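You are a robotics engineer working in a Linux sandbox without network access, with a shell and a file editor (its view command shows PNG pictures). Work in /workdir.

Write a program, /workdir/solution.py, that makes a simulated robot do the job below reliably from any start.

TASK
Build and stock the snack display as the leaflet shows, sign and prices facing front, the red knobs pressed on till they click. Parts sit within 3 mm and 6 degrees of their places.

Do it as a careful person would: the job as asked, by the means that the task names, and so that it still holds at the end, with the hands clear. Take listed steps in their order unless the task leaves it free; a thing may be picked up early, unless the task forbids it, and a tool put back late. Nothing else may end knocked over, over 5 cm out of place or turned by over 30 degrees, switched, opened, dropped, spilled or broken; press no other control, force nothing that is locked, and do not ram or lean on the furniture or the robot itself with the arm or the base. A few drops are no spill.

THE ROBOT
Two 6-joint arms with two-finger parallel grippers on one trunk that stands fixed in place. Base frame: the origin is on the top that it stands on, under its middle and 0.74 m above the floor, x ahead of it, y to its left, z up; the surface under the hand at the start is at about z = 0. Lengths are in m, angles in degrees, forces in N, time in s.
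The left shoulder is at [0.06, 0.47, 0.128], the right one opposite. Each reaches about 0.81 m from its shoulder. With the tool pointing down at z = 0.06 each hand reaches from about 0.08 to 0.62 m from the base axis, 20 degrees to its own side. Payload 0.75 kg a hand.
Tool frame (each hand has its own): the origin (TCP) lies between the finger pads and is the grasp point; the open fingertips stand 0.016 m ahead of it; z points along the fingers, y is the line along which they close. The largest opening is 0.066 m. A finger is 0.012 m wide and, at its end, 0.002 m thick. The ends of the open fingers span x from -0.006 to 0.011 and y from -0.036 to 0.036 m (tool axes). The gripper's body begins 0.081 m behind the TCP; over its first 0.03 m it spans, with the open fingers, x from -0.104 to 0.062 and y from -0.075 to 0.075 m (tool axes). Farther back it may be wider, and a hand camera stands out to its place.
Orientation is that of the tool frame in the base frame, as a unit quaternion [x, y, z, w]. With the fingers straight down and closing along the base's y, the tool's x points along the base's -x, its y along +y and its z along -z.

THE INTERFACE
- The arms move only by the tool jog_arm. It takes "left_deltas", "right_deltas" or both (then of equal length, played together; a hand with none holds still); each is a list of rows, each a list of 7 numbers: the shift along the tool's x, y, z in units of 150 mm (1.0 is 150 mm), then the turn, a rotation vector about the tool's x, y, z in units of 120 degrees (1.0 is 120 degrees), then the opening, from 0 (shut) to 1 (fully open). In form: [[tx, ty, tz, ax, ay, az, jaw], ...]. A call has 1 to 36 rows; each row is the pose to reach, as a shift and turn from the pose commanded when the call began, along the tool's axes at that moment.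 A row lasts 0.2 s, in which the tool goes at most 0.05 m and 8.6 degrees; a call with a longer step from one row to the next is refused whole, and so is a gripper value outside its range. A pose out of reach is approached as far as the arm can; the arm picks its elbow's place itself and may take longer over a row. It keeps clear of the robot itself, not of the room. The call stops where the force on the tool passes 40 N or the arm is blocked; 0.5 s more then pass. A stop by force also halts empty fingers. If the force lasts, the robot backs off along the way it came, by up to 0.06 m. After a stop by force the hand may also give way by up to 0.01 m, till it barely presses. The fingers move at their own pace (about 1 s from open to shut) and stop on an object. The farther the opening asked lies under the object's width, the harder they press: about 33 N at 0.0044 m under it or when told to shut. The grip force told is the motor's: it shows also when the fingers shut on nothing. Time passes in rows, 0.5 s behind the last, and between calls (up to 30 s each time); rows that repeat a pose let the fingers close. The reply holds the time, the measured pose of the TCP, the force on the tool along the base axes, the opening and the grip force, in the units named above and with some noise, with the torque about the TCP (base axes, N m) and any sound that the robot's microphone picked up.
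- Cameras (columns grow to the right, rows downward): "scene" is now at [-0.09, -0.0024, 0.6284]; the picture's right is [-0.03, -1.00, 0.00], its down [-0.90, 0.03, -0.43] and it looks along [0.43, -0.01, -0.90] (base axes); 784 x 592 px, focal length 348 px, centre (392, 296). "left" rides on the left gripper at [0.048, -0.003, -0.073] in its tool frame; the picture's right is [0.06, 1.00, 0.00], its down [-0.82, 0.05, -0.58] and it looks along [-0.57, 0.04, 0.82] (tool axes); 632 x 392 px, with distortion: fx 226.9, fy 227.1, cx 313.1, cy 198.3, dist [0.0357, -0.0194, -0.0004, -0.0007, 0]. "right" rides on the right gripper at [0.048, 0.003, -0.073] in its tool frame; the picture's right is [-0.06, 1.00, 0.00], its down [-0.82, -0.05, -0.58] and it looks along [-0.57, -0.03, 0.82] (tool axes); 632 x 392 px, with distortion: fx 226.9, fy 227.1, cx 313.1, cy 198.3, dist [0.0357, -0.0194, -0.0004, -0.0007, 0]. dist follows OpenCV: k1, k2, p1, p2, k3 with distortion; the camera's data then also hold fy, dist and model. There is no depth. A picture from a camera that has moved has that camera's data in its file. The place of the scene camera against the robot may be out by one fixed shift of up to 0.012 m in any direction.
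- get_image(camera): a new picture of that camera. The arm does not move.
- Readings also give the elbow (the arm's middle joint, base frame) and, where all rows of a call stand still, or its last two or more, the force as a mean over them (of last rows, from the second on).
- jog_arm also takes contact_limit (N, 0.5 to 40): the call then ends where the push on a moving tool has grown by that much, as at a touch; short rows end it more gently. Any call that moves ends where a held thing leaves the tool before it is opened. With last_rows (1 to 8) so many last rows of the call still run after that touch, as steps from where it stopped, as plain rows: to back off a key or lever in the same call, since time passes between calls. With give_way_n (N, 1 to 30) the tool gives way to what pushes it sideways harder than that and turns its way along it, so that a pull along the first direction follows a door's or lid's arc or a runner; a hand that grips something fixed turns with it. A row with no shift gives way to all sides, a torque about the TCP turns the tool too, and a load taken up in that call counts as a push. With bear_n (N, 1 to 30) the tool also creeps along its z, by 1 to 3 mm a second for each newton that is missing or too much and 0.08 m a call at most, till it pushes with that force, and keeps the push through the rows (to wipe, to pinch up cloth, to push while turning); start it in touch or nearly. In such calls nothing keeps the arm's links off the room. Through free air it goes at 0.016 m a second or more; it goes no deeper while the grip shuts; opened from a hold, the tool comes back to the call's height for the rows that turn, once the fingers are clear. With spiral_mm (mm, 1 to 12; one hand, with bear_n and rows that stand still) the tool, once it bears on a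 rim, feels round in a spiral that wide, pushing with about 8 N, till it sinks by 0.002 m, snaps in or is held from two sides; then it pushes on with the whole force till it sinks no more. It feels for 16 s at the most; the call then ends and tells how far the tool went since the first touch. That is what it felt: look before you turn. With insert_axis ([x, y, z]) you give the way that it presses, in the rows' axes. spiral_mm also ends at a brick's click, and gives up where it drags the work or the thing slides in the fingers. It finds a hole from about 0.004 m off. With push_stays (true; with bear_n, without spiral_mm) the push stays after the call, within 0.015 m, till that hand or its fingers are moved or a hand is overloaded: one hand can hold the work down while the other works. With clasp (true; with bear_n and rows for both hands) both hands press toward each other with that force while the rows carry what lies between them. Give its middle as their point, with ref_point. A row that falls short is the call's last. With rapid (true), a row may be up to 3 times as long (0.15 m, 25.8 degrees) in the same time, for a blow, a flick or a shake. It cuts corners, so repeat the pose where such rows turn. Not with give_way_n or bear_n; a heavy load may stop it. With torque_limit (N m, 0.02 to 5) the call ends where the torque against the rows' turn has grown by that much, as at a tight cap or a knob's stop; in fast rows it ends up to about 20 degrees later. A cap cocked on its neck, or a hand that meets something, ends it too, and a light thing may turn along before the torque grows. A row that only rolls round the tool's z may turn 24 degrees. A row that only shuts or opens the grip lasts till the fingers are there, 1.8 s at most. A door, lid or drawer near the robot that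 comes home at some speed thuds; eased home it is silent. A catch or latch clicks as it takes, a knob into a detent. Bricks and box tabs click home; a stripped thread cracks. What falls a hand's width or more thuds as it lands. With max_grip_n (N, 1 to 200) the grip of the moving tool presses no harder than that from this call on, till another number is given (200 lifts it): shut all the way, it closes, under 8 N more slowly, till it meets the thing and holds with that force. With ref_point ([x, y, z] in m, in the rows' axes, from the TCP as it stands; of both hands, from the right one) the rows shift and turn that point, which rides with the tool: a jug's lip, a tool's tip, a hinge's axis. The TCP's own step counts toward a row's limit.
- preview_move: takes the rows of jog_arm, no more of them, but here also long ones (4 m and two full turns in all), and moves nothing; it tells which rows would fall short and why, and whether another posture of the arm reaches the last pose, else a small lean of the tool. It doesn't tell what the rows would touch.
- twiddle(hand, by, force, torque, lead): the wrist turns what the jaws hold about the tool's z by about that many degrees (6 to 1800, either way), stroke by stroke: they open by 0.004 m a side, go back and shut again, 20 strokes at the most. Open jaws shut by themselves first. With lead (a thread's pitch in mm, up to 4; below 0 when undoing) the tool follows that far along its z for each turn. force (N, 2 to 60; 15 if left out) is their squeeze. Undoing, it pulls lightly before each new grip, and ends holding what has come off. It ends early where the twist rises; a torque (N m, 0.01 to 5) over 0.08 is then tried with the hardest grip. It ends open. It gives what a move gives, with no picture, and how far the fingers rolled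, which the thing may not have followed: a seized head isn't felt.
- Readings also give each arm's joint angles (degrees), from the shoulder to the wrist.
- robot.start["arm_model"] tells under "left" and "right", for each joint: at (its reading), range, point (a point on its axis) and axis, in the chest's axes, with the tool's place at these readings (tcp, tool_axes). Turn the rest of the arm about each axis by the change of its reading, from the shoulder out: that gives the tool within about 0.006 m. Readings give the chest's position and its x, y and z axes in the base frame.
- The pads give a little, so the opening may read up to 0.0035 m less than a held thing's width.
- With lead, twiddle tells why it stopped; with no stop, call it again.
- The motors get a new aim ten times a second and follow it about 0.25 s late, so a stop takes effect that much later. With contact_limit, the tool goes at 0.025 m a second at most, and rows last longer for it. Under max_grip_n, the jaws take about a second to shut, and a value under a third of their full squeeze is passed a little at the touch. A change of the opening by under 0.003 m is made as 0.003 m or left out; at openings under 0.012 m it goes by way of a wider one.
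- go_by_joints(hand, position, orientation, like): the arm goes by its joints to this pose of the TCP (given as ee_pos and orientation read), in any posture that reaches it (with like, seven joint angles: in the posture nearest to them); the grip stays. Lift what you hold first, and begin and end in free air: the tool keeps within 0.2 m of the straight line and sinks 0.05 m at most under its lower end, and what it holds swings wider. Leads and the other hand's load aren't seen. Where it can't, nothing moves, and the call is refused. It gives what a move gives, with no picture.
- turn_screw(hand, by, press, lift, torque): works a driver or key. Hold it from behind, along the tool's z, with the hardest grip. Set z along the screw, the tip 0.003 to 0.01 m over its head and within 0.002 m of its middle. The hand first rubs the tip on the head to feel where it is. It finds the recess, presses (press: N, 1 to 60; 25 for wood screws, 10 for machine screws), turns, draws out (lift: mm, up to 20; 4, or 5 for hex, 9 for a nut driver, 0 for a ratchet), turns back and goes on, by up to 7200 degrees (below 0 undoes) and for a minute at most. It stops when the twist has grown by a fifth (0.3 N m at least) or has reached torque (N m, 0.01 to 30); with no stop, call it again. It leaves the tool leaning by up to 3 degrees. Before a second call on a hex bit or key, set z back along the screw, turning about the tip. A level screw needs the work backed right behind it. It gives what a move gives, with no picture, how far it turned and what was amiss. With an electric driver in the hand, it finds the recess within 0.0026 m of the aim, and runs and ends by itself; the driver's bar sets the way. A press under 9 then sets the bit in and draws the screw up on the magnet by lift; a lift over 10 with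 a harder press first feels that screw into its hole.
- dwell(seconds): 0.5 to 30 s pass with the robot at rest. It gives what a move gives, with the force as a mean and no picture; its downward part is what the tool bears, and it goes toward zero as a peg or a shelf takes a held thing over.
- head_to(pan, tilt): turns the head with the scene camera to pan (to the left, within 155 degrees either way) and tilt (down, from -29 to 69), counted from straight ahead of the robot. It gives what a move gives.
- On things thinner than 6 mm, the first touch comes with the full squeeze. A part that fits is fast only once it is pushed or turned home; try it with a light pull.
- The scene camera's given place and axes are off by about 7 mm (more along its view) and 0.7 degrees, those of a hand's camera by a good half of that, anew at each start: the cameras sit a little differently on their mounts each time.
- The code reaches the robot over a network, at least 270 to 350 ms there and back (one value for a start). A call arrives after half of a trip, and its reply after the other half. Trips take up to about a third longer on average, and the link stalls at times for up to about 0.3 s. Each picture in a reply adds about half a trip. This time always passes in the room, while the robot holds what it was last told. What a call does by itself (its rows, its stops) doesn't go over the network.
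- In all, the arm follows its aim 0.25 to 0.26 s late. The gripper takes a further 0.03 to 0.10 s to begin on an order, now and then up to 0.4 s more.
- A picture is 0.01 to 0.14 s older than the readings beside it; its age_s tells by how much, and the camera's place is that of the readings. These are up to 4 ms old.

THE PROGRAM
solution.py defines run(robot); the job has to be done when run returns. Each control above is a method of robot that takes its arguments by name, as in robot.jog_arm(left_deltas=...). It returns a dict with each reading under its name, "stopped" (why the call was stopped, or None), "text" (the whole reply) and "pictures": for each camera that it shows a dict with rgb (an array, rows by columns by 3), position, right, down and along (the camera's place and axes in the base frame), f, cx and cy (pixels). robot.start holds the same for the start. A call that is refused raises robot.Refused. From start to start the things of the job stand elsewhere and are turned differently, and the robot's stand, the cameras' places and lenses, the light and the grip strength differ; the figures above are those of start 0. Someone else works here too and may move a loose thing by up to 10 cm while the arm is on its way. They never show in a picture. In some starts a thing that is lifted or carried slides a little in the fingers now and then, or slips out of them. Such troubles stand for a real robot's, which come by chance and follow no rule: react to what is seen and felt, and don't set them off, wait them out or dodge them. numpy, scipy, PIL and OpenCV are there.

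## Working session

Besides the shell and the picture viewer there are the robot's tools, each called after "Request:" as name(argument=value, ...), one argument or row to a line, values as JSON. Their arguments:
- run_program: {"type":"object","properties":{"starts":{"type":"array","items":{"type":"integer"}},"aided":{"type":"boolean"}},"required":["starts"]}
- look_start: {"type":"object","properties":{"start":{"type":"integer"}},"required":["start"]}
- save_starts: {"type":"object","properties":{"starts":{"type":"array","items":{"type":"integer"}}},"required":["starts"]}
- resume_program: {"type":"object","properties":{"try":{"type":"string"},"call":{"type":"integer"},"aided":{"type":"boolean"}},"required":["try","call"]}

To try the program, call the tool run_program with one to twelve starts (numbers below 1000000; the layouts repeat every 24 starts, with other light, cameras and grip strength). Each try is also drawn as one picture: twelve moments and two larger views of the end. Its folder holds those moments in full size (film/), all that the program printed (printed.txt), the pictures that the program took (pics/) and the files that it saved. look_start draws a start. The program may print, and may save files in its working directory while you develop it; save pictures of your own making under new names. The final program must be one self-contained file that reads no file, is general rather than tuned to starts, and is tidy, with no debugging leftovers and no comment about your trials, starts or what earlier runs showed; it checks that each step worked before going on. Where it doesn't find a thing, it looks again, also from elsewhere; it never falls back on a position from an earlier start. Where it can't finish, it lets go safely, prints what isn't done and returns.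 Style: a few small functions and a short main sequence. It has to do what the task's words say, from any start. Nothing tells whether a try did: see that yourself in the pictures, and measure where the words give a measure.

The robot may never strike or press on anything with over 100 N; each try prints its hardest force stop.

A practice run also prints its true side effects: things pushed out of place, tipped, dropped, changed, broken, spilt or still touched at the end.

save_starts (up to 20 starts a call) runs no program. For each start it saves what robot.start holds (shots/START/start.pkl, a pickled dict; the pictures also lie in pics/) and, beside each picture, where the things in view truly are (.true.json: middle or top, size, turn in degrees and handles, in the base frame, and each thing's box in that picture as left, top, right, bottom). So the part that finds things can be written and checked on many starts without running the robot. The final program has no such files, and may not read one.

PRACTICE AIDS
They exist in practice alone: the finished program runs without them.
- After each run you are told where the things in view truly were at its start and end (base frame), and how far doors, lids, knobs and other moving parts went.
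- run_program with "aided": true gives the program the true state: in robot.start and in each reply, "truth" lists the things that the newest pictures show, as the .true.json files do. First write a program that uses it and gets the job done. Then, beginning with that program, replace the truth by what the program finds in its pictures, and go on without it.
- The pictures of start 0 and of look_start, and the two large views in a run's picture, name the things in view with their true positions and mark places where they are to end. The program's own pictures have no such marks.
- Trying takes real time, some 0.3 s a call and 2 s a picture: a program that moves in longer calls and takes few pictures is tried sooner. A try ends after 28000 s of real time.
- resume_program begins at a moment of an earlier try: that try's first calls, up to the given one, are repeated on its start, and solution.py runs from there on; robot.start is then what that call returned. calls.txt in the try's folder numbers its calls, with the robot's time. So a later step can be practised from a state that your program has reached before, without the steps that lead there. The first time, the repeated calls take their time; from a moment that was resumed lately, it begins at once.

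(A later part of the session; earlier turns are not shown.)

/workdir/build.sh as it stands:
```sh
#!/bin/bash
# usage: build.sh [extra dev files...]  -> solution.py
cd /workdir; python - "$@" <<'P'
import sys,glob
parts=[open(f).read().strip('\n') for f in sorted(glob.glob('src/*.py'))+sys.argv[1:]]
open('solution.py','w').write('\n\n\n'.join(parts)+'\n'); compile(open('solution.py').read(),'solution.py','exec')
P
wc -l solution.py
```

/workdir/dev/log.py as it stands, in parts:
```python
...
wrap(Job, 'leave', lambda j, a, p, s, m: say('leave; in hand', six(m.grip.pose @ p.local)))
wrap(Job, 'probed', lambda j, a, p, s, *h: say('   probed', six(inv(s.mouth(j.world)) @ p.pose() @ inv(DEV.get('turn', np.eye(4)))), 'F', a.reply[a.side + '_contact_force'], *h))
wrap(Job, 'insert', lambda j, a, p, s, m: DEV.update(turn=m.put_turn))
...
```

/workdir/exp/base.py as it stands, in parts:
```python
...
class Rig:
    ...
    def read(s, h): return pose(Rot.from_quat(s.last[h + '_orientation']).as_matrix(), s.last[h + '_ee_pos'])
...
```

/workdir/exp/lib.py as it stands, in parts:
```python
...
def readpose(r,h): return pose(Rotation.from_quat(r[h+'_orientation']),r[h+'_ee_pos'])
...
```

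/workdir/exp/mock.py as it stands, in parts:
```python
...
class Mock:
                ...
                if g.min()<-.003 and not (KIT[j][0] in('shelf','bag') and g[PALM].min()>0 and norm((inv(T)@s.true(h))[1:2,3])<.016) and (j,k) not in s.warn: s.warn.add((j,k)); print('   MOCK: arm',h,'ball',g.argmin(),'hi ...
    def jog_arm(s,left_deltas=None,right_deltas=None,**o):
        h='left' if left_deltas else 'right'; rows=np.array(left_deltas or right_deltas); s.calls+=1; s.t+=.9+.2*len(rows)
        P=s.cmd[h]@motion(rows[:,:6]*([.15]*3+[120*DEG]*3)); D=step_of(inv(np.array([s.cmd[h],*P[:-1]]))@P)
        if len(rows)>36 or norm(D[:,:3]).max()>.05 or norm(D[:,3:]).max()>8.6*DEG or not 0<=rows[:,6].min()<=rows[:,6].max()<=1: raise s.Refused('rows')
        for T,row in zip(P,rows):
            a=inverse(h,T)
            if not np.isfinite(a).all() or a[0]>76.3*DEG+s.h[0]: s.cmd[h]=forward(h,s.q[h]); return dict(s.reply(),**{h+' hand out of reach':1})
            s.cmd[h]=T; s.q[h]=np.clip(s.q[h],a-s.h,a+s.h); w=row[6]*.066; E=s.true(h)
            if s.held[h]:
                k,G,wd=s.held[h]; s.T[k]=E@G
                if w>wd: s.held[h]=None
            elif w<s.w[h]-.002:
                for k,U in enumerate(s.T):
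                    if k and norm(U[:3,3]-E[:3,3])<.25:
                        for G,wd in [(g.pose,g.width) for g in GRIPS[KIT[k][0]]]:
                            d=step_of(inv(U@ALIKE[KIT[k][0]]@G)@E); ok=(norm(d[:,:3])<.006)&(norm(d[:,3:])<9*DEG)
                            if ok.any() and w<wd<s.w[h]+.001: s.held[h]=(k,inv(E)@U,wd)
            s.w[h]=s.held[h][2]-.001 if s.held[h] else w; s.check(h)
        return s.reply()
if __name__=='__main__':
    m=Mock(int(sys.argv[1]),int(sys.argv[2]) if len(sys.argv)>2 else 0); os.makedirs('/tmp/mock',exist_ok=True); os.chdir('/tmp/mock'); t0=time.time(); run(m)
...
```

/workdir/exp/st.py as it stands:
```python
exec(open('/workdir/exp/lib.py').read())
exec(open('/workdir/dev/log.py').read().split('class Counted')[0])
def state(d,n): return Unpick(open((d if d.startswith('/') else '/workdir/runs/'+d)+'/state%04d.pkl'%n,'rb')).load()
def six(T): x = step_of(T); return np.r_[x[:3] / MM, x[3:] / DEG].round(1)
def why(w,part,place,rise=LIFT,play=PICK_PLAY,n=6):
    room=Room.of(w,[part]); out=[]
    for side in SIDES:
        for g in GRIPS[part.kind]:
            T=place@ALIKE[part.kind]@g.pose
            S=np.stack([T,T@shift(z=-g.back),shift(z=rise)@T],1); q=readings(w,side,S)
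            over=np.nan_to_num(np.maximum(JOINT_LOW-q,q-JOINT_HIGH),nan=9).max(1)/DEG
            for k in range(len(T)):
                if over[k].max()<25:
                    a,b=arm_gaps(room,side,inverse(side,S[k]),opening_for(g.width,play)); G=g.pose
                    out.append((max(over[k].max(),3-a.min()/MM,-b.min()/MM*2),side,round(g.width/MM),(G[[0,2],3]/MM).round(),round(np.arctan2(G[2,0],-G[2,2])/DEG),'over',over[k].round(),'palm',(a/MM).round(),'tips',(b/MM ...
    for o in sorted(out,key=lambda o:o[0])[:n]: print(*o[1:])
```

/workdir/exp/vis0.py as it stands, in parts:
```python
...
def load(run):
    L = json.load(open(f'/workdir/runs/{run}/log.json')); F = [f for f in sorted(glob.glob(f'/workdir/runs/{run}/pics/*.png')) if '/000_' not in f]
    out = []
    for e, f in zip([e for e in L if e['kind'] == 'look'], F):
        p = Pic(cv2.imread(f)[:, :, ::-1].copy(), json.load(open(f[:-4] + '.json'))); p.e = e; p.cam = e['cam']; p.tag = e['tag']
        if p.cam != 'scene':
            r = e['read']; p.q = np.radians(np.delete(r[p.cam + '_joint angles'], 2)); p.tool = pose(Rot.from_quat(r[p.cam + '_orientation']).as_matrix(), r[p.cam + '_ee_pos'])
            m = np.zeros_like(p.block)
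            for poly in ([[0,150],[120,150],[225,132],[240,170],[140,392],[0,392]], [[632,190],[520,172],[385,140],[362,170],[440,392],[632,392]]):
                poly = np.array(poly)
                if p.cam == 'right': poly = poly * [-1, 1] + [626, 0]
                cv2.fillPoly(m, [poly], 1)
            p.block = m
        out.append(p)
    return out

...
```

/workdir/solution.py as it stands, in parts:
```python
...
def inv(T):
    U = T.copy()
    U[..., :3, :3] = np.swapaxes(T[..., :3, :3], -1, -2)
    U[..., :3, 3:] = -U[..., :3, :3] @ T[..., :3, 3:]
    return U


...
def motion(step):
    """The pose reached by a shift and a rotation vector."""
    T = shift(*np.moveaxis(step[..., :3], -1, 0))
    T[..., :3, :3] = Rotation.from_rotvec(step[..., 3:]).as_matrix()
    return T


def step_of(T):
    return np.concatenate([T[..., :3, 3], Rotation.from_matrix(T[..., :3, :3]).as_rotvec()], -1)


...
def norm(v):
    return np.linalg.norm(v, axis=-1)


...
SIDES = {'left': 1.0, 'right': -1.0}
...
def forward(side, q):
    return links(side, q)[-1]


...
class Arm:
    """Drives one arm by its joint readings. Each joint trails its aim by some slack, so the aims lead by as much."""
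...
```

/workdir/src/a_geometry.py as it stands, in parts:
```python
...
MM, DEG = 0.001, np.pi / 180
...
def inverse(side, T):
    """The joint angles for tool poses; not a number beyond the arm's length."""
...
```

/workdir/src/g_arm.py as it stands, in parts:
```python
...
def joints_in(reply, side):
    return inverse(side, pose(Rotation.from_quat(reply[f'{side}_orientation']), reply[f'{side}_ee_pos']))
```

View /workdir/v/a.jpg

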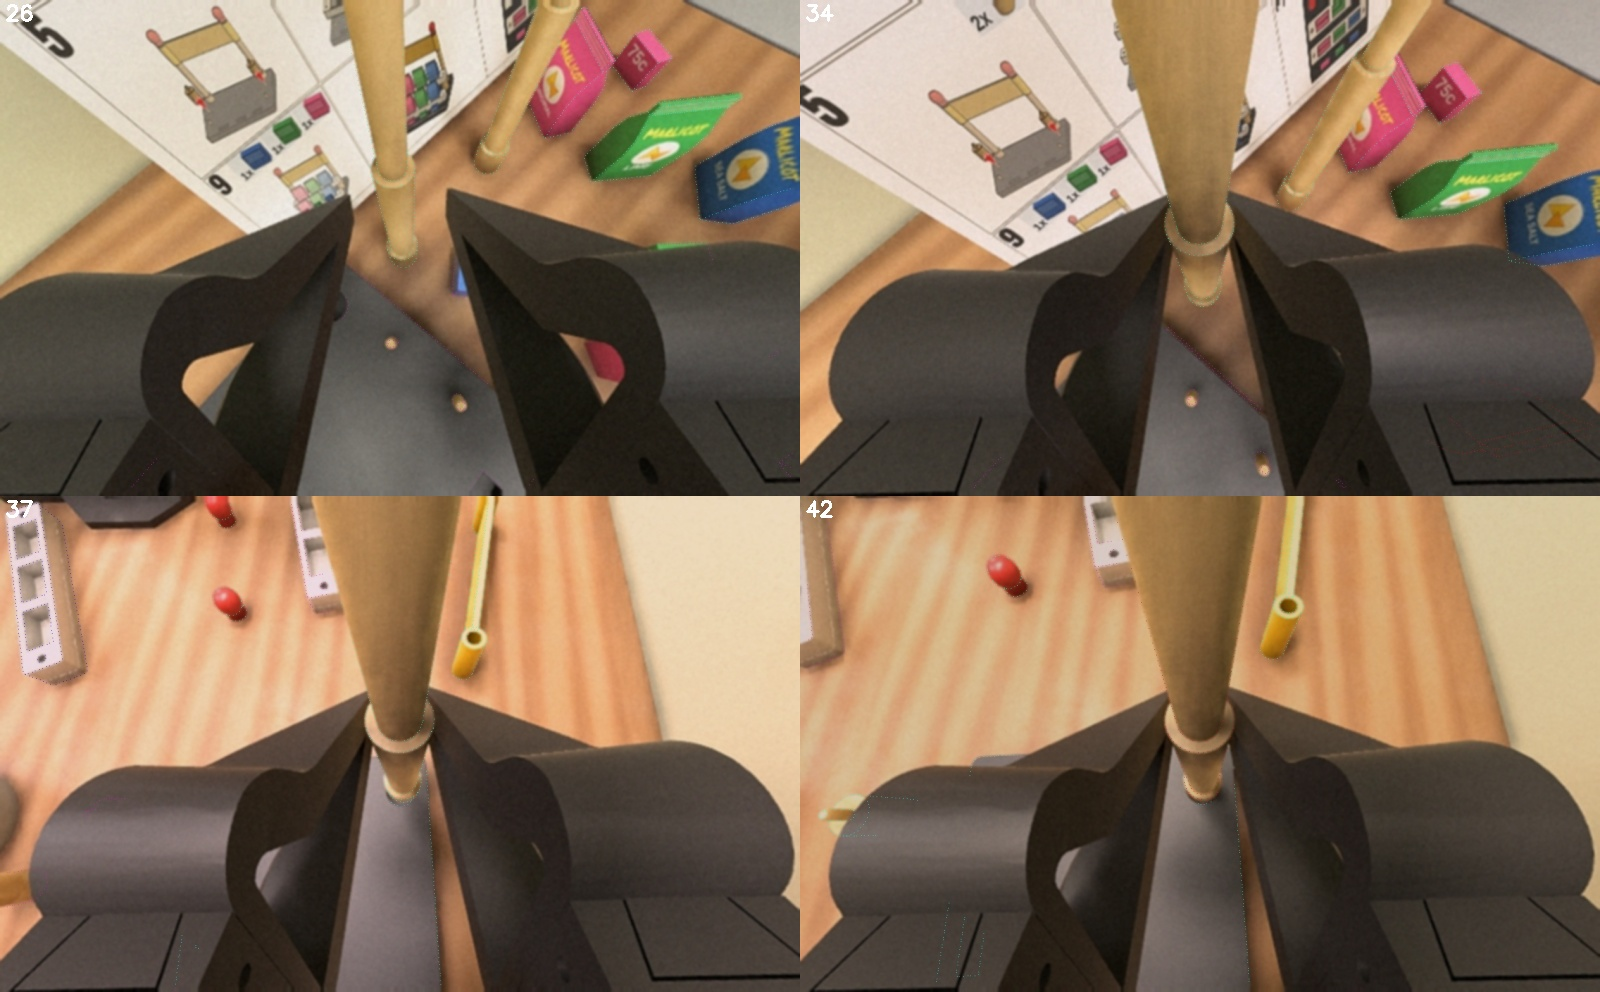

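```bash
cd /workdir && cat > exp/rep.py <<'E'
exec(open('/workdir/exp/st.py').read())
import re,ast
def replies(run):
    out={}
    for l in open(f'/workdir/runs/{run}/replies.txt'):
        m=re.match(r'#(\d+) (\w+) (\{.*?\}) (\{.*\})$',l); out[int(m[1])]=(m[2],ast.literal_eval(m[3]),ast.literal_eval(m[4]))
    return out
if __name__=='__main__':
    R=replies(sys.argv[1])
    for n in range(int(sys.argv[2]),int(sys.argv[3])+1):
        if n in R:
            name,a,r=R[n]; h='left' if 'left_deltas' in a else 'right'
            print(n,a,r['time'],np.array(r[h+'_ee_pos'])*1000,joints_in(r,h)/DEG,r[h+'_joint angles'],r[h+'_orientation'],r[h+'_contact_force'],r['stopped'] or '')
E
python exp/rep.py 011_start9 25 41; python exp/rep.py 011_start0 25 41
```

```text
25 {'left_deltas': 19} 85.9 [429.9 -60.7 145.6] [44.57 36.13 70.51 61.67 42.36 97.53] [44.5, 36.2, 0.0, 70.4, 61.8, 42.4, 97.4] [-0.613, 0.619, -0.358, -0.336] [-0.5, 0.1, -0.8] 
27 {'left_deltas': 9} 89.8 [ 424.4 -108.   125.7] [ 48.36  44.05  60.71  60.67  39.88 100.76] [48.3, 44.1, 0.0, 60.5, 60.5, 39.9, 100.9] [-0.606, 0.618, -0.366, -0.341] [-1.1, 0.1, 1.0] 
28 {'left_deltas': 5} 91.8 [ 425.3 -106.6  125.4] [ 48.23  43.99  60.71  60.2   40.07 101.28] [48.2, 44.1, 0.0, 60.5, 60.1, 40.2, 101.3] [-0.608, 0.618, -0.364, -0.34] [1.7, -2.9, 0.2] 
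29 {'left_deltas': 5} 93.7 [ 424.9 -105.8  125.5] [ 48.17  44.    60.42  59.44  40.66 102.06] [48.2, 44.1, 0.0, 60.5, 59.7, 40.4, 101.8] [-0.609, 0.62, -0.36, -0.34] [2.7, -3.4, -0.4] 
30 {'left_deltas': 5} 95.6 [ 426.5 -106.9  127.2] [ 48.21  43.96  60.52  60.17  39.9  101.54] [48.2, 44.0, 0.0, 60.5, 60.4, 39.9, 101.3] [-0.609, 0.616, -0.366, -0.34] [-0.8, 0.4, -1.0] 
31 {'left_deltas': 5} 97.5 [ 423.4 -105.   121.8] [ 48.2   43.93  61.28  60.28  40.38 101.08] [48.2, 44.0, 0.0, 61.3, 60.4, 40.3, 101.0] [-0.609, 0.62, -0.359, -0.341] [-2.9, 2.5, -1.2] 
32 {'left_deltas': 2} 99.0 [ 423.5 -105.2  123.5] [ 48.2   43.82  61.25  60.33  40.35 101.08] [48.2, 44.0, 0.0, 61.0, 60.3, 40.4, 101.1] [-0.608, 0.619, -0.36, -0.341] [-3.2, 3.1, 0.2] 
33 {'left_deltas': 7} 101.3 [ 423.8 -104.9  158.6] [ 48.16  41.94  57.84  55.27  43.24 108.1 ] [48.2, 42.0, 0.0, 57.8, 55.3, 43.1, 108.0] [-0.61, 0.618, -0.359, -0.342] [-0.6, 1.7, -2.3] 
35 {'left_deltas': 24} 108.4 [377.1  52.2 312.8] [53.7   5.17 78.29 -2.99 52.21  2.99] [53.7, 5.3, 0.0, 78.2, -3.0, 52.2, 3.0] [0.403, 0.834, -0.157, 0.344] [4.5, -5.8, 1.4] 
36 {'left_deltas': 27} 114.7 [434.7 157.6 200.9] [ 59.47  11.88  99.98 -67.76  62.54 -76.52] [59.5, 11.9, 0.0, 99.9, -67.8, 62.5, -76.6] [0.856, 0.095, 0.507, -0.035] [0.2, 0.9, -0.9] 
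38 {'left_deltas': 8} 118.3 [432.  160.1 154.3] [ 59.35  15.14 104.   -69.53  59.95 -71.05] [59.4, 15.2, 0.0, 104.0, -69.7, 59.9, -70.9] [0.864, 0.089, 0.494, -0.044] [-0.6, 2.3, -1.1] 
39 {'left_deltas': 5} 120.2 [434.4 156.7 151.5] [ 59.32  16.07 103.27 -69.82  59.86 -70.57] [59.4, 16.2, 0.0, 103.2, -69.9, 59.9, -70.5] [0.863, 0.09, 0.495, -0.043] [0.1, -0.6, -0.9] 
40 {'left_deltas': 5} 122.1 [432.4 159.3 151.5] [ 59.55  15.83 103.94 -70.32  60.4  -70.05] [59.6, 15.9, 0.0, 103.9, -70.4, 60.4, -70.0] [0.861, 0.09, 0.498, -0.047] [-0.2, 2.7, -1.4] 
41 {'left_deltas': 5} 124.0 [431.7 157.5 151.5] [ 59.54  15.62 103.87 -69.75  59.78 -70.69] [59.5, 15.7, 0.0, 103.8, -69.9, 59.7, -70.6] [0.864, 0.087, 0.494, -0.043] [0.2, 0.3, -1.6] 
25 {'right_deltas': 10} 81.2 [ 387.5 -213.   151.1] [ 57.38  17.32  93.07 -43.59  85.27 -64.56] [57.4, 17.4, 0.0, 93.0, -43.6, 85.3, -64.6] [0.844, -0.376, 0.354, 0.149] [0.0, -2.0, -0.7] 
27 {'right_deltas': 9} 85.0 [ 415.7 -239.4  116.4] [ 52.05  19.15  97.24 -45.25  77.78 -63.34] [52.0, 19.2, 0.0, 97.2, -45.3, 77.7, -63.4] [0.842, -0.382, 0.35, 0.149] [-1.4, -1.1, -0.6] 
28 {'right_deltas': 5} 86.9 [ 413.1 -238.1  118.4] [ 52.64  18.76  97.7  -45.75  77.92 -63.02] [52.6, 18.9, 0.0, 97.6, -45.8, 78.0, -63.1] [0.842, -0.378, 0.355, 0.148] [-0.7, -1.9, -0.4] 
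29 {'right_deltas': 5} 89.0 [ 414.  -238.7  116.6] [ 52.36  18.9   97.66 -45.43  77.63 -63.61] [52.4, 19.1, 0.0, 97.5, -45.5, 77.7, -63.6] [0.844, -0.376, 0.351, 0.149] [-0.1, -0.8, 0.5] 
30 {'right_deltas': 5} 90.8 [ 414.  -239.6  118.9] [ 52.44  18.86  97.52 -45.79  78.23 -62.53] [52.4, 18.9, 0.0, 97.4, -45.8, 78.3, -62.6] [0.839, -0.384, 0.356, 0.149] [-0.1, 0.1, 0.3] 
31 {'right_deltas': 5} 92.7 [ 412.8 -238.9  117.3] [ 52.42  18.89  97.49 -45.16  78.1  -63.24] [52.4, 18.9, 0.0, 97.5, -45.2, 78.0, -63.2] [0.842, -0.381, 0.35, 0.15] [-0.3, -1.6, -0.8] 
32 {'right_deltas': 2} 94.4 [ 413.  -238.8  117.6] [ 52.43  18.84  97.54 -45.27  78.01 -63.15] [52.4, 18.9, 0.0, 97.4, -45.2, 78.0, -63.3] [0.842, -0.381, 0.351, 0.149] [-1.6, -1.4, 0.3] 
33 {'right_deltas': 7} 96.7 [ 413.4 -239.   151.4] [ 52.38  16.12  94.64 -44.64  81.66 -67.64] [52.4, 16.2, 0.0, 94.6, -44.7, 81.6, -67.7] [0.844, -0.377, 0.351, 0.148] [-1.5, -0.8, 0.6] 
35 {'right_deltas': 29} 104.6 [353.5 -75.8 510.8] [46.69 -0.45 58.56 19.84 56.92 34.15] [46.7, -0.3, 0.0, 58.3, 19.9, 57.1, 34.2] [-0.089, 0.826, 0.474, 0.291] [0.6, 1.2, 1.9] 
36 {'right_deltas': 18} 109.1 [430.6  30.1 209.6] [ 41.99  31.2   63.94  49.1   55.02 114.76] [42.0, 31.2, 0.0, 64.0, 49.1, 54.8, 114.7] [0.636, 0.623, 0.308, -0.335] [4.6, 3.3, 0.6] 
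38 {'right_deltas': 8} 112.7 [428.3  29.6 172.6] [ 42.39  31.49  70.53  52.56  49.55 108.83] [42.4, 31.6, 0.0, 70.4, 52.6, 49.5, 108.8] [0.64, 0.62, 0.312, -0.33] [-1.8, -2.5, -2.0] 
39 {'right_deltas': 5} 114.6 [428.2  29.8 173.5] [ 42.36  31.51  70.39  52.66  49.72 108.79] [42.4, 31.6, 0.0, 70.3, 52.7, 49.7, 108.7] [0.639, 0.62, 0.312, -0.331] [-3.0, -1.6, -1.3] 
40 {'right_deltas': 5} 116.5 [429.   30.1 169.8] [ 42.34  32.07  69.89  52.23  50.08 109.05] [42.3, 32.2, 0.0, 69.8, 52.4, 50.1, 108.8] [0.64, 0.622, 0.308, -0.33] [-2.5, -2.5, -2.3] 
41 {'right_deltas': 5} 118.4 [430.1  30.3 168.9] [ 42.26  32.09  70.29  53.02  49.5  108.56] [42.3, 32.2, 0.0, 70.2, 53.1, 49.5, 108.5] [0.641, 0.618, 0.311, -0.332] [2.0, 1.0, -0.8] 
```

```bash
cd /workdir && cat > exp/s2.py <<'E'
def run(robot):
    import pickle
    start = robot.start; rng = np.random.default_rng(int(start['left_ee_pos'][0] * 1e4))
    aim = {h: joints_in(start, h) for h in SIDES}; log = [dict(aims={h: aim[h][None] for h in SIDES}, r={k: v for k, v in start.items() if k != 'pictures'})]
    def play(A):
        rows = {}
        for h in SIDES:
            s = step_of(inv(forward(h, aim[h])) @ forward(h, np.array(A[h]))); rows[h + '_deltas'] = np.c_[s[:, :3] / .15, s[:, 3:] / (120 * DEG), np.ones(len(s))].tolist(); aim[h] = np.array(A[h][-1])
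        r = robot.jog_arm(**rows); log.append(dict(aims={h: np.array(A[h]) for h in SIDES}, r={k: v for k, v in r.items() if k != 'pictures'}))
    def go(Q):
        n = 2 + int(max(abs(Q[h] - aim[h]).sum() for h in SIDES) / (6 * DEG)); P = {h: np.linspace(aim[h], Q[h], n)[1:] for h in SIDES}
        for i in range(0, n - 1, 18): play({h: P[h][i:i + 18] for h in SIDES})
    H = Arm.SLACK
    go({h: aim[h] - np.array([0, 25, 0, 0, 0, 0]) * DEG for h in SIDES})
    for base in ([10, -20, 90, 0, 100, 0], [15, 15, 55, 40, 50, 60], [-10, -5, 85, -50, 60, -40]):
        base = np.array(base) * DEG; go({h: base for h in SIDES})
        for k in range(26):
            A = {}; n = rng.integers(1, 6); m = k % 3
            for h in SIDES:
                t = base + rng.normal(0, 2.2, 6) * H
                A[h] = [t] * n if m == 0 else [t] * n + [t - np.sign(t - aim[h]) * H] if m == 1 else list(np.linspace(aim[h], t, n + 1)[1:])
            play(A)
            if k % 6 == 0: play({h: [aim[h]] for h in SIDES})
    pickle.dump(log, open('log.pkl', 'wb'))
E
./build.sh exp/s2.py; python - <<'E'
exec(open('/workdir/solution.py').read())
import pickle,os
os.chdir('/tmp/mock')
st=pickle.load(open('/workdir/shots/9/start.pkl','rb'))
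class R:
    start=st
    def jog_arm(s,**k):
        for r in k.values():
            r=np.array(r); P=motion(r[:,:6]*([.15]*3+[120*DEG]*3)); D=step_of(inv(np.array([np.eye(4),*P[:-1]]))@P)
            if norm(D[:,:3]).max()>.049 or norm(D[:,3:]).max()>8.5*DEG: print('long',norm(D[:,:3]).max(),norm(D[:,3:]).max()/DEG)
        return {}
run(R()); L=pickle.load(open('log.pkl','rb')); print(len(L),min(forward(h,e['aims'][h])[:,2,3].min() for e in L[2:] for h in SIDES))
E
```

```text
1531 solution.py
long 0.029152055107718587 8.692834223623159
long 0.053088835442685826 7.357872534534169
long 0.0677462707131576 7.76355849594357
long 0.07738040655167171 7.402489131806377
long 0.10132329299186606 7.683613444437756
long 0.10877915844933099 8.811058373592815
long 0.07171925786596246 6.276147171119338
long 0.08108633807636831 7.410510110879589
long 0.08704591763153421 8.225694745701015
long 0.09719195194547532 8.651076787307906
long 0.07130007133800483 8.864755922381873
long 0.11616499413012171 12.33412966861125
long 0.07888544432388044 8.042695787814157
long 0.08193445359529193 10.072423931250384
long 0.11931577507159952 13.260330354099723
long 0.056888334135125916 7.029860385699513
long 0.07991225178936139 8.640080602736854
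long 0.0778702612809374 8.51914582948695
long 0.10489334880184636 10.636818174715087
long 0.06071607805344741 5.430365312171146
103 0.30886887482479014
```

```bash
cd /workdir && python - <<'E'
s=open('/workdir/exp/s2.py').read()
s=s.replace("""            for h in SIDES:
                t = base + rng.normal(0, 2.2, 6) * H
""","""            for h in SIDES:
                while True:
                    t = base + rng.normal(0, 2.0, 6) * H; d = step_of(inv(forward(h, aim[h])) @ forward(h, t))
                    if norm(d[:3]) < .04 and norm(d[3:]) < 7 * DEG: break
""").replace("/ (6 * DEG))","/ (4.5 * DEG))")
open('/workdir/exp/s2.py','w').write(s)
E
./build.sh exp/s2.py; python - <<'E'
exec(open('/workdir/solution.py').read())
import pickle,os
os.chdir('/tmp/mock')
st=pickle.load(open('/workdir/shots/9/start.pkl','rb'))
class R:
    start=st
    def jog_arm(s,**k):
        for r in k.values():
            r=np.array(r); P=motion(r[:,:6]*([.15]*3+[120*DEG]*3)); D=step_of(inv(np.array([np.eye(4),*P[:-1]]))@P)
            if norm(D[:,:3]).max()>.049 or norm(D[:,3:]).max()>8.5*DEG: print('long',norm(D[:,:3]).max(),norm(D[:,3:]).max()/DEG)
        return {}
run(R()); L=pickle.load(open('log.pkl','rb')); print(len(L),min(forward(h,e['aims'][h])[:,2,3].min() for e in L[2:] for h in SIDES))
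E
```

```text
1533 solution.py
104 0.314492326934579
```

Request:
run_program(
  starts=[9],
)

```text
start 9: the program ran to its end; ended at 182 s after 103 calls; force stops 0; side effects: none; picture: runs/012_start9/film.png
truly, at the start (base frame, m): display plinth middle [0.359, 0.072, 0.018], turned -91.0 degrees; riser middle [0.164, 0.288, 0.027], turned -64.0 degrees; bag shelf middle [0.318, 0.401, 0.012], turned -86.0 degrees; pink mini bag middle [0.322, -0.352, 0.04], turned -80.0 degrees; green mini bag middle [0.096, 0.022, 0.04], turned -82.0 degrees; blue mini bag middle [0.238, -0.257, 0.04], turned -76.0 degrees; sign mast middle [0.43, -0.103, 0.104], turned -95.0 degrees; riser middle [0.464, 0.318, 0.027], turned 145.0 degrees; bag shelf middle [0.402, 0.378, 0.012], turned -90.0 degrees; pink mini bag middle [0.355, -0.442, 0.04], turned -10.0 degrees; green mini bag middle [0.126, -0.105, 0.04], turned -55.0 degrees; blue mini bag middle [0.44, -0.394, 0.04], turned 117.0 degrees; sign mast middle [0.415, -0.216, 0.104], turned -66.0 degrees; header sign middle [0.612, 0.399, 0.028], turned 91.0 degrees; pink price tag middle [0.269, -0.115, 0.016], turned -48.0 degrees; green price tag middle [0.169, 0.224, 0.016], turned 73.0 degrees
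truly, at the end (base frame, m): display plinth middle [0.359, 0.072, 0.018], turned -91.0 degrees; riser middle [0.164, 0.288, 0.027], turned -64.0 degrees; bag shelf middle [0.318, 0.401, 0.012], turned -86.0 degrees; pink mini bag middle [0.322, -0.352, 0.04], turned -80.0 degrees; green mini bag middle [0.096, 0.022, 0.04], turned -82.0 degrees; blue mini bag middle [0.238, -0.257, 0.04], turned -76.0 degrees; sign mast middle [0.43, -0.103, 0.104], turned -95.0 degrees; riser middle [0.464, 0.318, 0.027], turned 145.0 degrees; bag shelf middle [0.402, 0.378, 0.012], turned -90.0 degrees; pink mini bag middle [0.355, -0.442, 0.04], turned -10.0 degrees; green mini bag middle [0.126, -0.105, 0.04], turned -55.0 degrees; blue mini bag middle [0.44, -0.394, 0.04], turned 117.0 degrees; sign mast middle [0.415, -0.216, 0.104], turned -66.0 degrees; header sign middle [0.612, 0.399, 0.028], turned 91.0 degrees; pink price tag middle [0.269, -0.115, 0.016], turned -48.0 degrees; green price tag middle [0.169, 0.224, 0.016], turned 73.0 degrees
```

```bash
cd /workdir && cat > exp/dyn.py <<'E'
exec(open('/workdir/exp/lib.py').read())
from scipy.optimize import least_squares
L=pickle.load(open('/workdir/runs/012_start9/log.pkl','rb'))
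def qread(r,h):
    a=np.delete(np.array(r[h+'_joint angles']),2)*DEG; return a, joints_in(r,h)
if __name__=='__main__':
  for h in ['left']:
    for i,e in enumerate(L[:36]):
        a,b=qread(e['r'],h); A=e['aims'][h]
        print(i,len(A),'%.1f'%e['r']['time'],'step',((A[-1]-L[max(i-1,0)]['aims'][h][-1])/DEG).round(1),'over' if len(A)>1 and i>3 and abs(A[0]-A[-2]).max()<1e-9 and abs(A[-1]-A[-2]).max()>1e-9 else '    ','cmd-q',(A[-1]-(a+b)/2)/DEG)
E
python exp/dyn.py
```

```text
0 1 0.0 step [0. 0. 0. 0. 0. 0.]      cmd-q [-0.02 -0.08  0.09 -0.01 -0.09 -0.01]
1 6 2.0 step [  0. -25.   0.   0.   0.   0.]      cmd-q [ 0.05 -1.17  0.01  0.08 -0.36 -0.05]
2 18 6.5 step [-24.5  -7.7  13.2  -0.    2.9 -30.3]      cmd-q [ 0.5  -0.77  0.22 -0.64  0.35  0.09]
3 13 9.9 step [-17.7  -5.6   9.5  -0.    2.1 -21.9]      cmd-q [ 0.78 -0.47 -0.05 -0.9   0.22  0.58]
4 2 11.2 step [ 0.1  2.4 -0.4 -0.5 -0.5 -0.1]      cmd-q [ 0.87  1.13 -0.56 -1.02 -0.01  0.61]
5 1 12.3 step [0. 0. 0. 0. 0. 0.]      cmd-q [ 0.88  1.03 -0.53 -1.02 -0.05  0.62]
6 2 13.6 step [ 0.1  0.3  0.3  1.   1.7 -0.1] over cmd-q [ 1.    1.   -0.29 -0.9   0.06  0.67]
7 5 15.5 step [ 0.6 -2.6 -0.2 -0.6 -1.8 -0.1]      cmd-q [ 1.27 -0.75 -0.37 -1.07 -0.36  0.66]
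8 5 17.4 step [-1.4 -3.2  1.1 -0.5  0.6  0.9]      cmd-q [ 1.06 -0.52 -0.33 -1.29  0.34  1.09]
9 4 19.0 step [ 1.   3.2 -1.3  0.1 -0.1 -0.8] over cmd-q [ 0.62  0.16 -0.84 -0.92  0.01  0.44]
10 4 20.7 step [-0.1 -0.8  1.1  1.1  0.8  0. ]      cmd-q [ 1.01 -0.47  0.01 -0.73  0.18  0.67]
11 5 22.6 step [ 0.4  0.7 -0.2 -0.3 -0.2  0.1]      cmd-q [ 1.16  0.26 -0.3  -0.95 -0.06  0.75]
12 1 23.6 step [0. 0. 0. 0. 0. 0.]      cmd-q [ 1.16  0.26 -0.3  -0.95 -0.06  0.75]
13 4 25.3 step [-0.4 -1.5  0.6 -0.2 -0.8  0.3] over cmd-q [ 1.09  0.25 -0.42 -1.1   0.14  0.73]
14 4 27.1 step [-0.3 -0.2 -2.   0.   1.3 -1.5]      cmd-q [ 1.5   0.04 -0.37 -1.16 -0.14  0.75]
15 4 28.8 step [ 0.8 -2.   2.7 -0.  -1.8  1.7]      cmd-q [ 1.48 -0.75  0.3  -1.09 -0.23  1.07]
16 4 30.5 step [-0.4  3.2 -0.8 -0.   0.2  0.2] over cmd-q [ 0.96 -0.14 -0.26 -0.65  0.21  0.76]
17 1 31.6 step [ 0.3  0.  -1.4 -0.6  0.6 -0.9]      cmd-q [ 1.28 -0.09 -0.84 -1.33  0.3   1.02]
18 1 32.7 step [-0.5  0.1  1.5  0.3  0.8  1.2]      cmd-q [ 1.05 -0.03  0.33 -0.86  0.03  1.13]
19 1 33.7 step [0. 0. 0. 0. 0. 0.]      cmd-q [ 1.06 -0.04  0.32 -0.87 -0.    1.14]
20 2 35.0 step [-0.4  1.2  0.7 -0.2 -0.5 -0.4] over cmd-q [ 0.99  0.55 -0.1  -0.96  0.17  0.79]
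21 1 36.1 step [ 0.6  0.2 -2.5  1.3  0.4 -0.7]      cmd-q [ 1.24  0.72 -0.9  -0.62  0.2   0.52]
22 2 37.4 step [ 0.  -2.3  0.8 -0.5 -3.1  1.1]      cmd-q [ 1.15 -0.78  0.04 -0.93 -0.15  0.78]
23 5 39.3 step [ 0.2  0.4 -0.4 -0.1  2.4 -0.9] over cmd-q [ 1.19 -0.31 -0.46 -0.93 -0.17  0.79]
24 3 40.8 step [-1.  -0.3  1.5 -1.1  0.5  0.5]      cmd-q [ 1.31 -0.57  0.21 -1.18  0.29  1.23]
25 3 42.3 step [-0.2  0.  -0.5 -0.8  0.2 -0.7]      cmd-q [ 1.39 -0.55 -0.28 -1.31  0.24  0.89]
26 1 43.4 step [0. 0. 0. 0. 0. 0.]      cmd-q [ 1.39 -0.54 -0.26 -1.31  0.22  0.89]
27 2 44.6 step [ 0.7  2.2 -1.1  2.6 -1.4 -0.1] over cmd-q [ 1.42  0.27 -0.36 -0.88 -0.1   0.84]
28 4 46.3 step [-0.3  3.2  0.7 -0.8  0.2 -0.2]      cmd-q [ 1.08  0.66  0.08 -0.85  0.1   0.65]
29 4 48.0 step [ 0.7 -1.6 -0.2  0.9  0.7  0.5]      cmd-q [ 1.22 -0.49 -0.3  -0.77  0.29  0.9 ]
30 3 49.5 step [-0.1 -2.1 -0.2 -0.7 -0.2 -0.3] over cmd-q [ 1.29  0.41 -0.51 -0.97  0.37  0.86]
31 4 51.2 step [-0.7 -1.3 -0.6 -1.1 -0.2  0.5]      cmd-q [ 0.98 -0.77 -0.75 -1.23 -0.1   0.9 ]
32 5 53.1 step [ 1.   0.4  0.8  1.2  1.  -0.3]      cmd-q [ 1.5  -0.25  0.02 -0.98  0.03  0.88]
33 1 54.2 step [0. 0. 0. 0. 0. 0.]      cmd-q [ 1.5  -0.23 -0.01 -0.98  0.04  0.88]
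34 6 56.2 step [-0.4 -1.1 -0.3 -0.7 -0.2  0.6] over cmd-q [ 1.23  0.61 -0.07 -0.93 -0.27  0.54]
35 18 60.7 step [  1.7  12.9 -12.3  14.2 -17.9  21. ]      cmd-q [ 1.27  0.5  -0.38 -0.82 -0.78  0.79]
```

```bash
cd /workdir && ls runs/012_start9; head -c 600 runs/009_start9/prev.json; echo; python - <<'E'
exec(open('/workdir/exp/dyn.py').read().split("if __name__")[0])
print(L[5]['r']['text'][:1500])
for nd in (None,3,2):
  for h in SIDES:
    C=forward(h,L[0]['aims'][h][-1]); E=[]
    for i in range(1,len(L)):
        s=step_of(inv(forward(h,L[i-1]['aims'][h][-1]))@forward(h,L[i]['aims'][h][-1]))/([.15]*3+[120*DEG]*3)
        if nd: s=s.round(nd)
        C=C@motion(s*([.15]*3+[120*DEG]*3)); E.append(inverse(h,C)-np.mean(qread(L[i]['r'],h),0))
    E=np.array(E)/DEG; print(nd,h,'mean',E.mean(0),'sd',E.std(0),'sd of diff',np.diff(E,axis=0).std(0))
E
```

```text
calls.txt
film
film.png
log.pkl
pics
printed.txt
solution.py
[{"h": "right", "a": [0.28379410920832765, -0.3480506012519349, 1.7536829238324643, -3.4763188564769465e-17, 1.7359603310092635, 0.2837941092083276], "b": [1.3972594830554588, 0.6151711969960636, 1.290646492293283, -0.5704088837557652, 1.5925398117068463, 2.166931988092715], "text": "right hand would fall short: row 20 (row 20: the arm would meet the robot's body; short by 0.029 m and 4.0 degrees; no clear posture reaches the last pose from here; it does with the tool turned by [0.0, 14.0, -6.0] degrees about the base axes)"}, {"h": "left", "a": [0.28379410920832765, -0.3480506012519349, 1.753
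time: 12.3
left_ee_pos: [0.3325, 0.424, 0.3296]
left_orientation: [0.087, 0.993, -0.011, 0.078]
left_contact_force: [-1.8, 1.6, -1.9]
left_mean force: [-1.68, 0.21, -1.54]
left_ft_torque: [-0.02, -0.01, -0.04]
left_width: 0.0659
left_finger_force: 0.0
left_joint angles: [9.3, -18.6, 0.0, 90.1, 0.5, 99.6, -0.7]
left_elbow: [0.0209, 0.476, 0.431]
right_ee_pos: [0.3311, -0.4247, 0.3358]
right_orientation: [-0.084, 0.993, 0.007, 0.085]
right_contact_force: [-2.6, -1.2, -4.5]
right_mean force: [-3.35, -0.86, -3.61]
right_ft_torque: [0.02, -0.11, 0.01]
right_width: 0.0659
right_finger_force: 0.0
right_joint angles: [9.4, -19.0, 0.0, 89.2, 0.1, 100.1, -0.4]
right_elbow: [0.019, -0.477, 0.431]
left joints allow a turn about the tool's z of: [170.0, -170.0]
right joints allow a turn about the tool's z of: [170.0, -170.0]
chest position: [0.0001, -0.0001, 0.1279]
chest axes: [[1.0, 0.0, 0.0], [0.0, 1.0, 0.0], [0.0, 0.0, 1.0]]
head pan, tilt: [3.6, 58.4]
None left mean [ 0.92 -0.38 -0.4  -1.16  0.17  0.52] sd [0.31 0.77 0.45 0.43 0.45 0.32] sd of diff [0.21 0.91 0.49 0.31 0.4  0.29]
None right mean [ 0.75 -0.34 -0.11 -1.07  0.06  0.45] sd [0.31 0.81 0.42 0.51 0.5  0.39] sd of diff [0.24 0.91 0.47 0.34 0.31 0.34]
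3 left mean [ 0.81 -0.42 -0.13 -0.96 -0.15  0.54] sd [0.4  0.78 0.48 0.5  0.42 0.6 ] sd of diff [0.22 0.92 0.5  0.31 0.4  0.31]
3 right mean [ 0.73 -0.17 -0.44 -1.08  0.22  0.4 ] sd [0.32 0.77 0.51 0.5  0.55 0.36] sd of diff [0.24 0.91 0.47 0.34 0.31 0.33]
2 left mean [-0.16 -2.52  4.06  0.66 -1.85  2.4 ] sd [0.99 1.34 3.34 2.46 2.2  4.12] sd of diff [0.31 1.01 0.6  0.65 0.65 0.77]
2 right mean [ 0.18 -1.11  0.14 -1.98 -1.33  0.71] sd [1.23 1.14 0.95 0.93 1.47 1.71] sd of diff [0.39 1.   0.63 0.65 0.61 0.69]
```

```bash
cd /workdir && python - <<'E'
exec(open('/workdir/exp/dyn.py').read().split("if __name__")[0])
for h in SIDES:
  print(h,L[0]['r'][h+'_joint angles'])
  for i in list(range(0,20))+[35,36,37,38,68,69,70,71,72]:
    e=L[i]; C=forward(h,e['aims'][h][-1]); T=readpose(e['r'],h); q=np.mean(qread(e['r'],h),0)
    if h=='left' or i<8: print(i,len(e['aims'][h]),'dpos',((C[:3,3]-T[:3,3])/MM).round(1),'drot',(Rotation.from_matrix(C[:3,:3]@T[:3,:3].T).as_rotvec()/DEG).round(1),'dq',((e['aims'][h][-1]-q)/DEG).round(2), [k for k in e['r'] if k.startswith(h+' ') and 'allow' not in k])
E
```

```text
left [52.2, 18.5, 0.0, 67.1, 0.1, 95.2, 52.2]
0 1 dpos [0. 0. 0.] drot [-0. -0. -0.] dq [-0.02 -0.08  0.09 -0.01 -0.09 -0.01] []
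1 6 dpos [-2.9  3.   8. ] drot [-1.3 -0.9 -0.1] dq [ 0.05 -1.17  0.01  0.08 -0.36 -0.05] []
2 18 dpos [-4.3  1.5  2.8] drot [ 0.4 -0.4 -0.2] dq [ 0.5  -0.77  0.22 -0.64  0.35  0.09] []
3 13 dpos [-2.3 -0.2  2.4] drot [ 0.7 -0.4  0.1] dq [ 0.78 -0.47 -0.05 -0.9   0.22  0.58] []
4 2 dpos [ 4.8 -1.7 -2.4] drot [ 1.   0.5 -0. ] dq [ 0.87  1.13 -0.56 -1.02 -0.01  0.61] []
5 1 dpos [ 4.6 -1.7 -2.2] drot [ 1.   0.3 -0. ] dq [ 0.88  1.03 -0.53 -1.02 -0.05  0.62] []
6 2 dpos [ 3.7 -2.2 -3.5] drot [ 1.   0.7 -0.1] dq [ 1.    1.   -0.29 -0.9   0.06  0.67] []
7 5 dpos [-1.2 -2.2  6. ] drot [ 0.6 -1.6 -0.2] dq [ 1.27 -0.75 -0.37 -1.07 -0.36  0.66] []
8 5 dpos [-2.5  0.1  4. ] drot [ 0.9 -0.7  0.5] dq [ 1.06 -0.52 -0.33 -1.29  0.34  1.09] []
9 4 dpos [ 2.  -0.1  4. ] drot [ 0.7 -0.8  0.1] dq [ 0.62  0.16 -0.84 -0.92  0.01  0.44] []
10 4 dpos [-2.5 -2.   1.8] drot [ 0.5 -0.3 -0.2] dq [ 1.01 -0.47  0.01 -0.73  0.18  0.67] []
11 5 dpos [ 1.3 -2.4  0.5] drot [ 0.8 -0.2 -0.1] dq [ 1.16  0.26 -0.3  -0.95 -0.06  0.75] []
12 1 dpos [ 1.3 -2.4  0.5] drot [ 0.8 -0.2 -0.1] dq [ 1.16  0.26 -0.3  -0.95 -0.06  0.75] []
13 4 dpos [ 0.9 -1.3  1. ] drot [ 0.9 -0.1 -0. ] dq [ 1.09  0.25 -0.42 -1.1   0.14  0.73] []
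14 4 dpos [ 0.9 -3.2  1.9] drot [ 0.8 -0.6 -0.4] dq [ 1.5   0.04 -0.37 -1.16 -0.14  0.75] []
15 4 dpos [-2.8 -2.5  1.7] drot [ 0.7 -0.7 -0. ] dq [ 1.48 -0.75  0.3  -1.09 -0.23  1.07] []
16 4 dpos [-1.1 -2.2  1.9] drot [ 0.4 -0.2 -0.1] dq [ 0.96 -0.14 -0.26 -0.65  0.21  0.76] []
17 1 dpos [-0.1 -1.7  4.8] drot [ 1.  -0.7  0.1] dq [ 1.28 -0.09 -0.84 -1.33  0.3   1.02] []
18 1 dpos [-0.9 -1.7 -1.8] drot [0.7 0.3 0.3] dq [ 1.05 -0.03  0.33 -0.86  0.03  1.13] []
19 1 dpos [-0.7 -1.8 -1.5] drot [0.7 0.2 0.3] dq [ 1.06 -0.04  0.32 -0.87 -0.    1.14] []
35 18 dpos [ 2.9 -6.4 -0.3] drot [ 0.2 -0.4 -0.2] dq [ 1.27  0.5  -0.38 -0.82 -0.78  0.79] []
36 18 dpos [ 2.4 -6.3  0.6] drot [ 0.3 -0.2 -0. ] dq [ 0.99  0.75 -1.14 -1.01 -0.18  0.88] []
37 15 dpos [ 1.  -6.5  0.5] drot [-0.1 -0.3 -0. ] dq [ 0.81  0.47 -0.67 -0.65 -0.59  0.61] []
38 3 dpos [-5.6 -4.1 10.9] drot [ 0.3 -1.2 -0.3] dq [ 0.72 -0.43 -1.23 -1.27  0.36  0.8 ] []
68 6 dpos [-10.   -1.3  20.2] drot [ 0.  -2.5 -0.1] dq [ 0.58 -1.76 -0.37 -0.88 -0.35  0.1 ] []
69 18 dpos [-6.9 -0.7 16. ] drot [ 1.1 -1.9  0.1] dq [ 0.66 -1.55 -0.28 -1.75 -0.01  0.5 ] []
70 18 dpos [-8.7 -1.5 16.1] drot [ 1.1 -1.7 -0.2] dq [ 0.56 -2.13  0.5  -1.17 -0.07  0.07] []
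71 18 dpos [-7.3 -1.5 16.9] drot [ 1.9 -1.5  0. ] dq [ 0.67 -1.81  0.13 -1.97  0.14  0.38] []
72 8 dpos [-5.9 -3.6 14.6] drot [ 1.7 -1.  -0. ] dq [ 0.81 -1.45 -0.04 -1.64  0.47  0.22] []
right [51.0, 11.7, 0.0, 77.1, 0.1, 92.0, 50.9]
0 1 dpos [0. 0. 0.] drot [ 0. -0.  0.] dq [-0.03 -0.1   0.08 -0.02 -0.07  0.02] []
1 6 dpos [-0.4 -2.7  5.2] drot [ 0.6 -0.4  0. ] dq [-0.31 -0.49 -0.42  0.13  0.21 -0.24] []
2 18 dpos [-1.5 -0.7  1.1] drot [-0.6 -0.4  0. ] dq [ 0.57 -0.31  0.08 -0.86  0.14  0.24] []
3 13 dpos [-2.7 -1.1  1.2] drot [-0.9 -0.2 -0.1] dq [ 0.63 -0.52  0.22 -1.15  0.25  0.4 ] []
4 2 dpos [ 3.3  1.7 -0.2] drot [-1.1 -0.1 -0. ] dq [ 1.11  0.69 -0.52 -1.23 -0.02  0.8 ] []
5 1 dpos [ 3.2  1.7 -0.5] drot [-1.   0.1 -0. ] dq [ 1.06  0.71 -0.51 -1.16  0.01  0.77] []
6 2 dpos [ 0.2  0.5 -0.4] drot [-0.5 -0.  -0.1] dq [ 0.53  0.    0.04 -0.58 -0.11  0.43] []
7 5 dpos [ 2.2  1.3 -5.1] drot [-0.8  0.8  0.1] dq [ 0.78  0.7   0.31 -0.79 -0.11  0.52] []
```

```bash
cd /workdir && cat exp/e4.py | head -70; ls runs/008_start9 runs/005_start9 runs/007_start9
```

```text
def run(robot):
    g = Rig(robot)
    def ok(h, T):
        q = ik(h, T)
        return q is not None and q[2] > np.radians(35) and q[4] > 0.3 and np.all(q > LOW + 0.08) and np.all(q < HIGH - 0.08)
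    def joint(h, T):
        a, b = ik(h, g.cmd[h]), ik(h, T)
        n = 1
        while True:
            P = [fk(h, a + (b - a) * k / n) for k in range(n + 1)]
            D = [inv(x) @ y for x, y in zip(P, P[1:])]
            if max(np.linalg.norm(d[:3, 3]) for d in D) < 0.045 and max(np.linalg.norm(rotvec(d[:3, :3])) for d in D) < 0.135: break
            n += 1
        P = P[1:] + [P[-1]] * 2
        for k in range(0, len(P), 16):
            rows = [list((inv(g.cmd[h]) @ p)[:3, 3] / 0.15) + list(np.degrees(rotvec((inv(g.cmd[h]) @ p)[:3, :3])) / 120) + [g.jaw[h]] for p in P[k:k + 16]]
            g.last = robot.jog_arm(**{h + '_deltas': rows}); g.cmd[h] = P[k:k + 16][-1]
        g.note(kind='move', hand=h)
    def show(h, tag):
        r = g.last; T = g.read(h)
        print(tag, 't', r['time'], 'err mm', ((T[:3, 3] - g.cmd[h][:3, 3]) * 1000).round(1), 'z', T[2, 3], 'lead', np.degrees(ik(h, g.cmd[h]) - ik(h, T)).round(2), 'F', r[h + '_contact_force'], r.get(h + '_mean force'), r['stopped'], [k for k in r if 'reach' in k])
    for h in SIDE:
        T = g.cmd[h].copy(); T[2, 3] = 0.28
        while not ok(h, T): T[:2, 3] += 0.02 * (np.array([0.06, 0.47 * SIDE[h]]) - T[:2, 3])
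        g.move(h, T); joint(h, tool([0.25, 0.45 * SIDE[h], 0.28]))
    g.last = robot.head_to(pan=0, tilt=58); p = g.look('scene', 'survey')
    P = [t for t in robot.start['truth'] if 'plinth' in t['name']][0]['centre']
    h = 'left'
    if abs(P[0] - 0.359) < 0.003:
        eye = np.array(p['position'])
        for col, tag in ((1, 'side'), (0, 'front')):
            best = None
            for c in ([0.2, 0.1, 0.33], [0.25, 0.12, 0.35], [0.2, 0.2, 0.33], [0.28, 0.2, 0.33]):
                v = (eye - c) / np.linalg.norm(eye - c)
                for sg in (1, -1):
                    for a in np.radians(np.arange(0, 360, 10)):
                        e1 = np.cross(v, [0, 0, 1]); e1 /= np.linalg.norm(e1); z = np.cos(a) * e1 + np.sin(a) * np.cross(v, e1)
                        R = np.array([np.cross(sg * v, z), sg * v, z]).T if col == 1 else np.array([sg * v, np.cross(z, sg * v), z]).T
                        T = pose(R, c + 0.08 * z)
                        if ok(h, T) and T[2, 3] > 0.24 and T[0, 3] > 0.17:
                            q = ik(h, T); s = abs(q[3]) + 0.3 * abs(q[5]) + abs(q[4] - 0.9)
                            if best is None or s < best[0]: best = s, T
            print(tag, best)
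            if best: joint(h, best[1]); show(h, tag); g.look('scene', tag)
        joint(h, tool([0.25, 0.45, 0.28]))
    else:
        for c, yaw, pitch in (([0.14, 0.13], -60, 0), ([0.32, 0.49], 5, 0), ([0.58, 0.50], 5, 40)):
            joint(h, tool(c + [0.2], yaw, pitch)); g.move(h, tool(c + [0.06], yaw, pitch), jaw=0, hold=3); show(h, 'above')
            for hold in (0, 1, 2, 3):
                for z in (0.09, 0.06):
                    g.move(h, tool(c + [z], yaw, pitch), hold=hold); show(h, 'hold %d' % hold)
            for z in (0.02, 0.01, 0.0, -0.01, -0.02, -0.03):
                g.move(h, tool(c + [z], yaw, pitch), hold=4, step=0.01); show(h, 'press %.3f' % z); g.log[-1]['tag'] = 'press'
                if g.last['stopped'] or abs(g.last[h + '_contact_force'][2]) > 22: break
            for d in ((0.01, 0), (-0.01, 0), (0, 0.01), (0, -0.01)):
                g.move(h, tool([c[0] + d[0], c[1] + d[1], z], yaw, pitch), hold=4, step=0.01); show(h, 'side %s' % (d,)); g.log[-1]['tag'] = 'side'
            g.move(h, tool(c + [0.06], yaw, pitch), hold=3); g.move(h, tool(c + [0.02], yaw, pitch), hold=3); show(h, 'near')
            if pitch == 0 and yaw < 0:
                g.move(h, g.cmd[h], hold=8, bear_n=5); show(h, 'bear'); print(g.last['text'])
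            elif pitch == 0:
                g.move(h, tool(c + [-0.02], yaw, pitch), step=0.004, contact_limit=3); show(h, 'contact'); print(g.last['text'])
            else:
                g.move(h, g.cmd[h], hold=8, bear_n=6, spiral_mm=3, insert_axis=list(g.cmd[h][:3, :3].T @ [0, 0, -1])); show(h, 'spiral'); print(g.last['text'])
            g.move(h, g.cmd[h], hold=3); show(h, 'still')
            g.move(h, pose(p=[0, 0, 0.06]) @ g.cmd[h], hold=3); show(h, 'up')
            g.move(h, pose(p=[0, 0, 0.12]) @ g.cmd[h], hold=3); show(h, 'up')
    g.save()
runs/005_start9:
calls.txt
film
film.png
log.json
pics
printed.txt
solution.py

runs/007_start9:
calls.txt
film
film.png
log.json
pics
printed.txt
solution.py

runs/008_start9:
calls.txt
film
film.png
log.json
pics
printed.txt
solution.py
```

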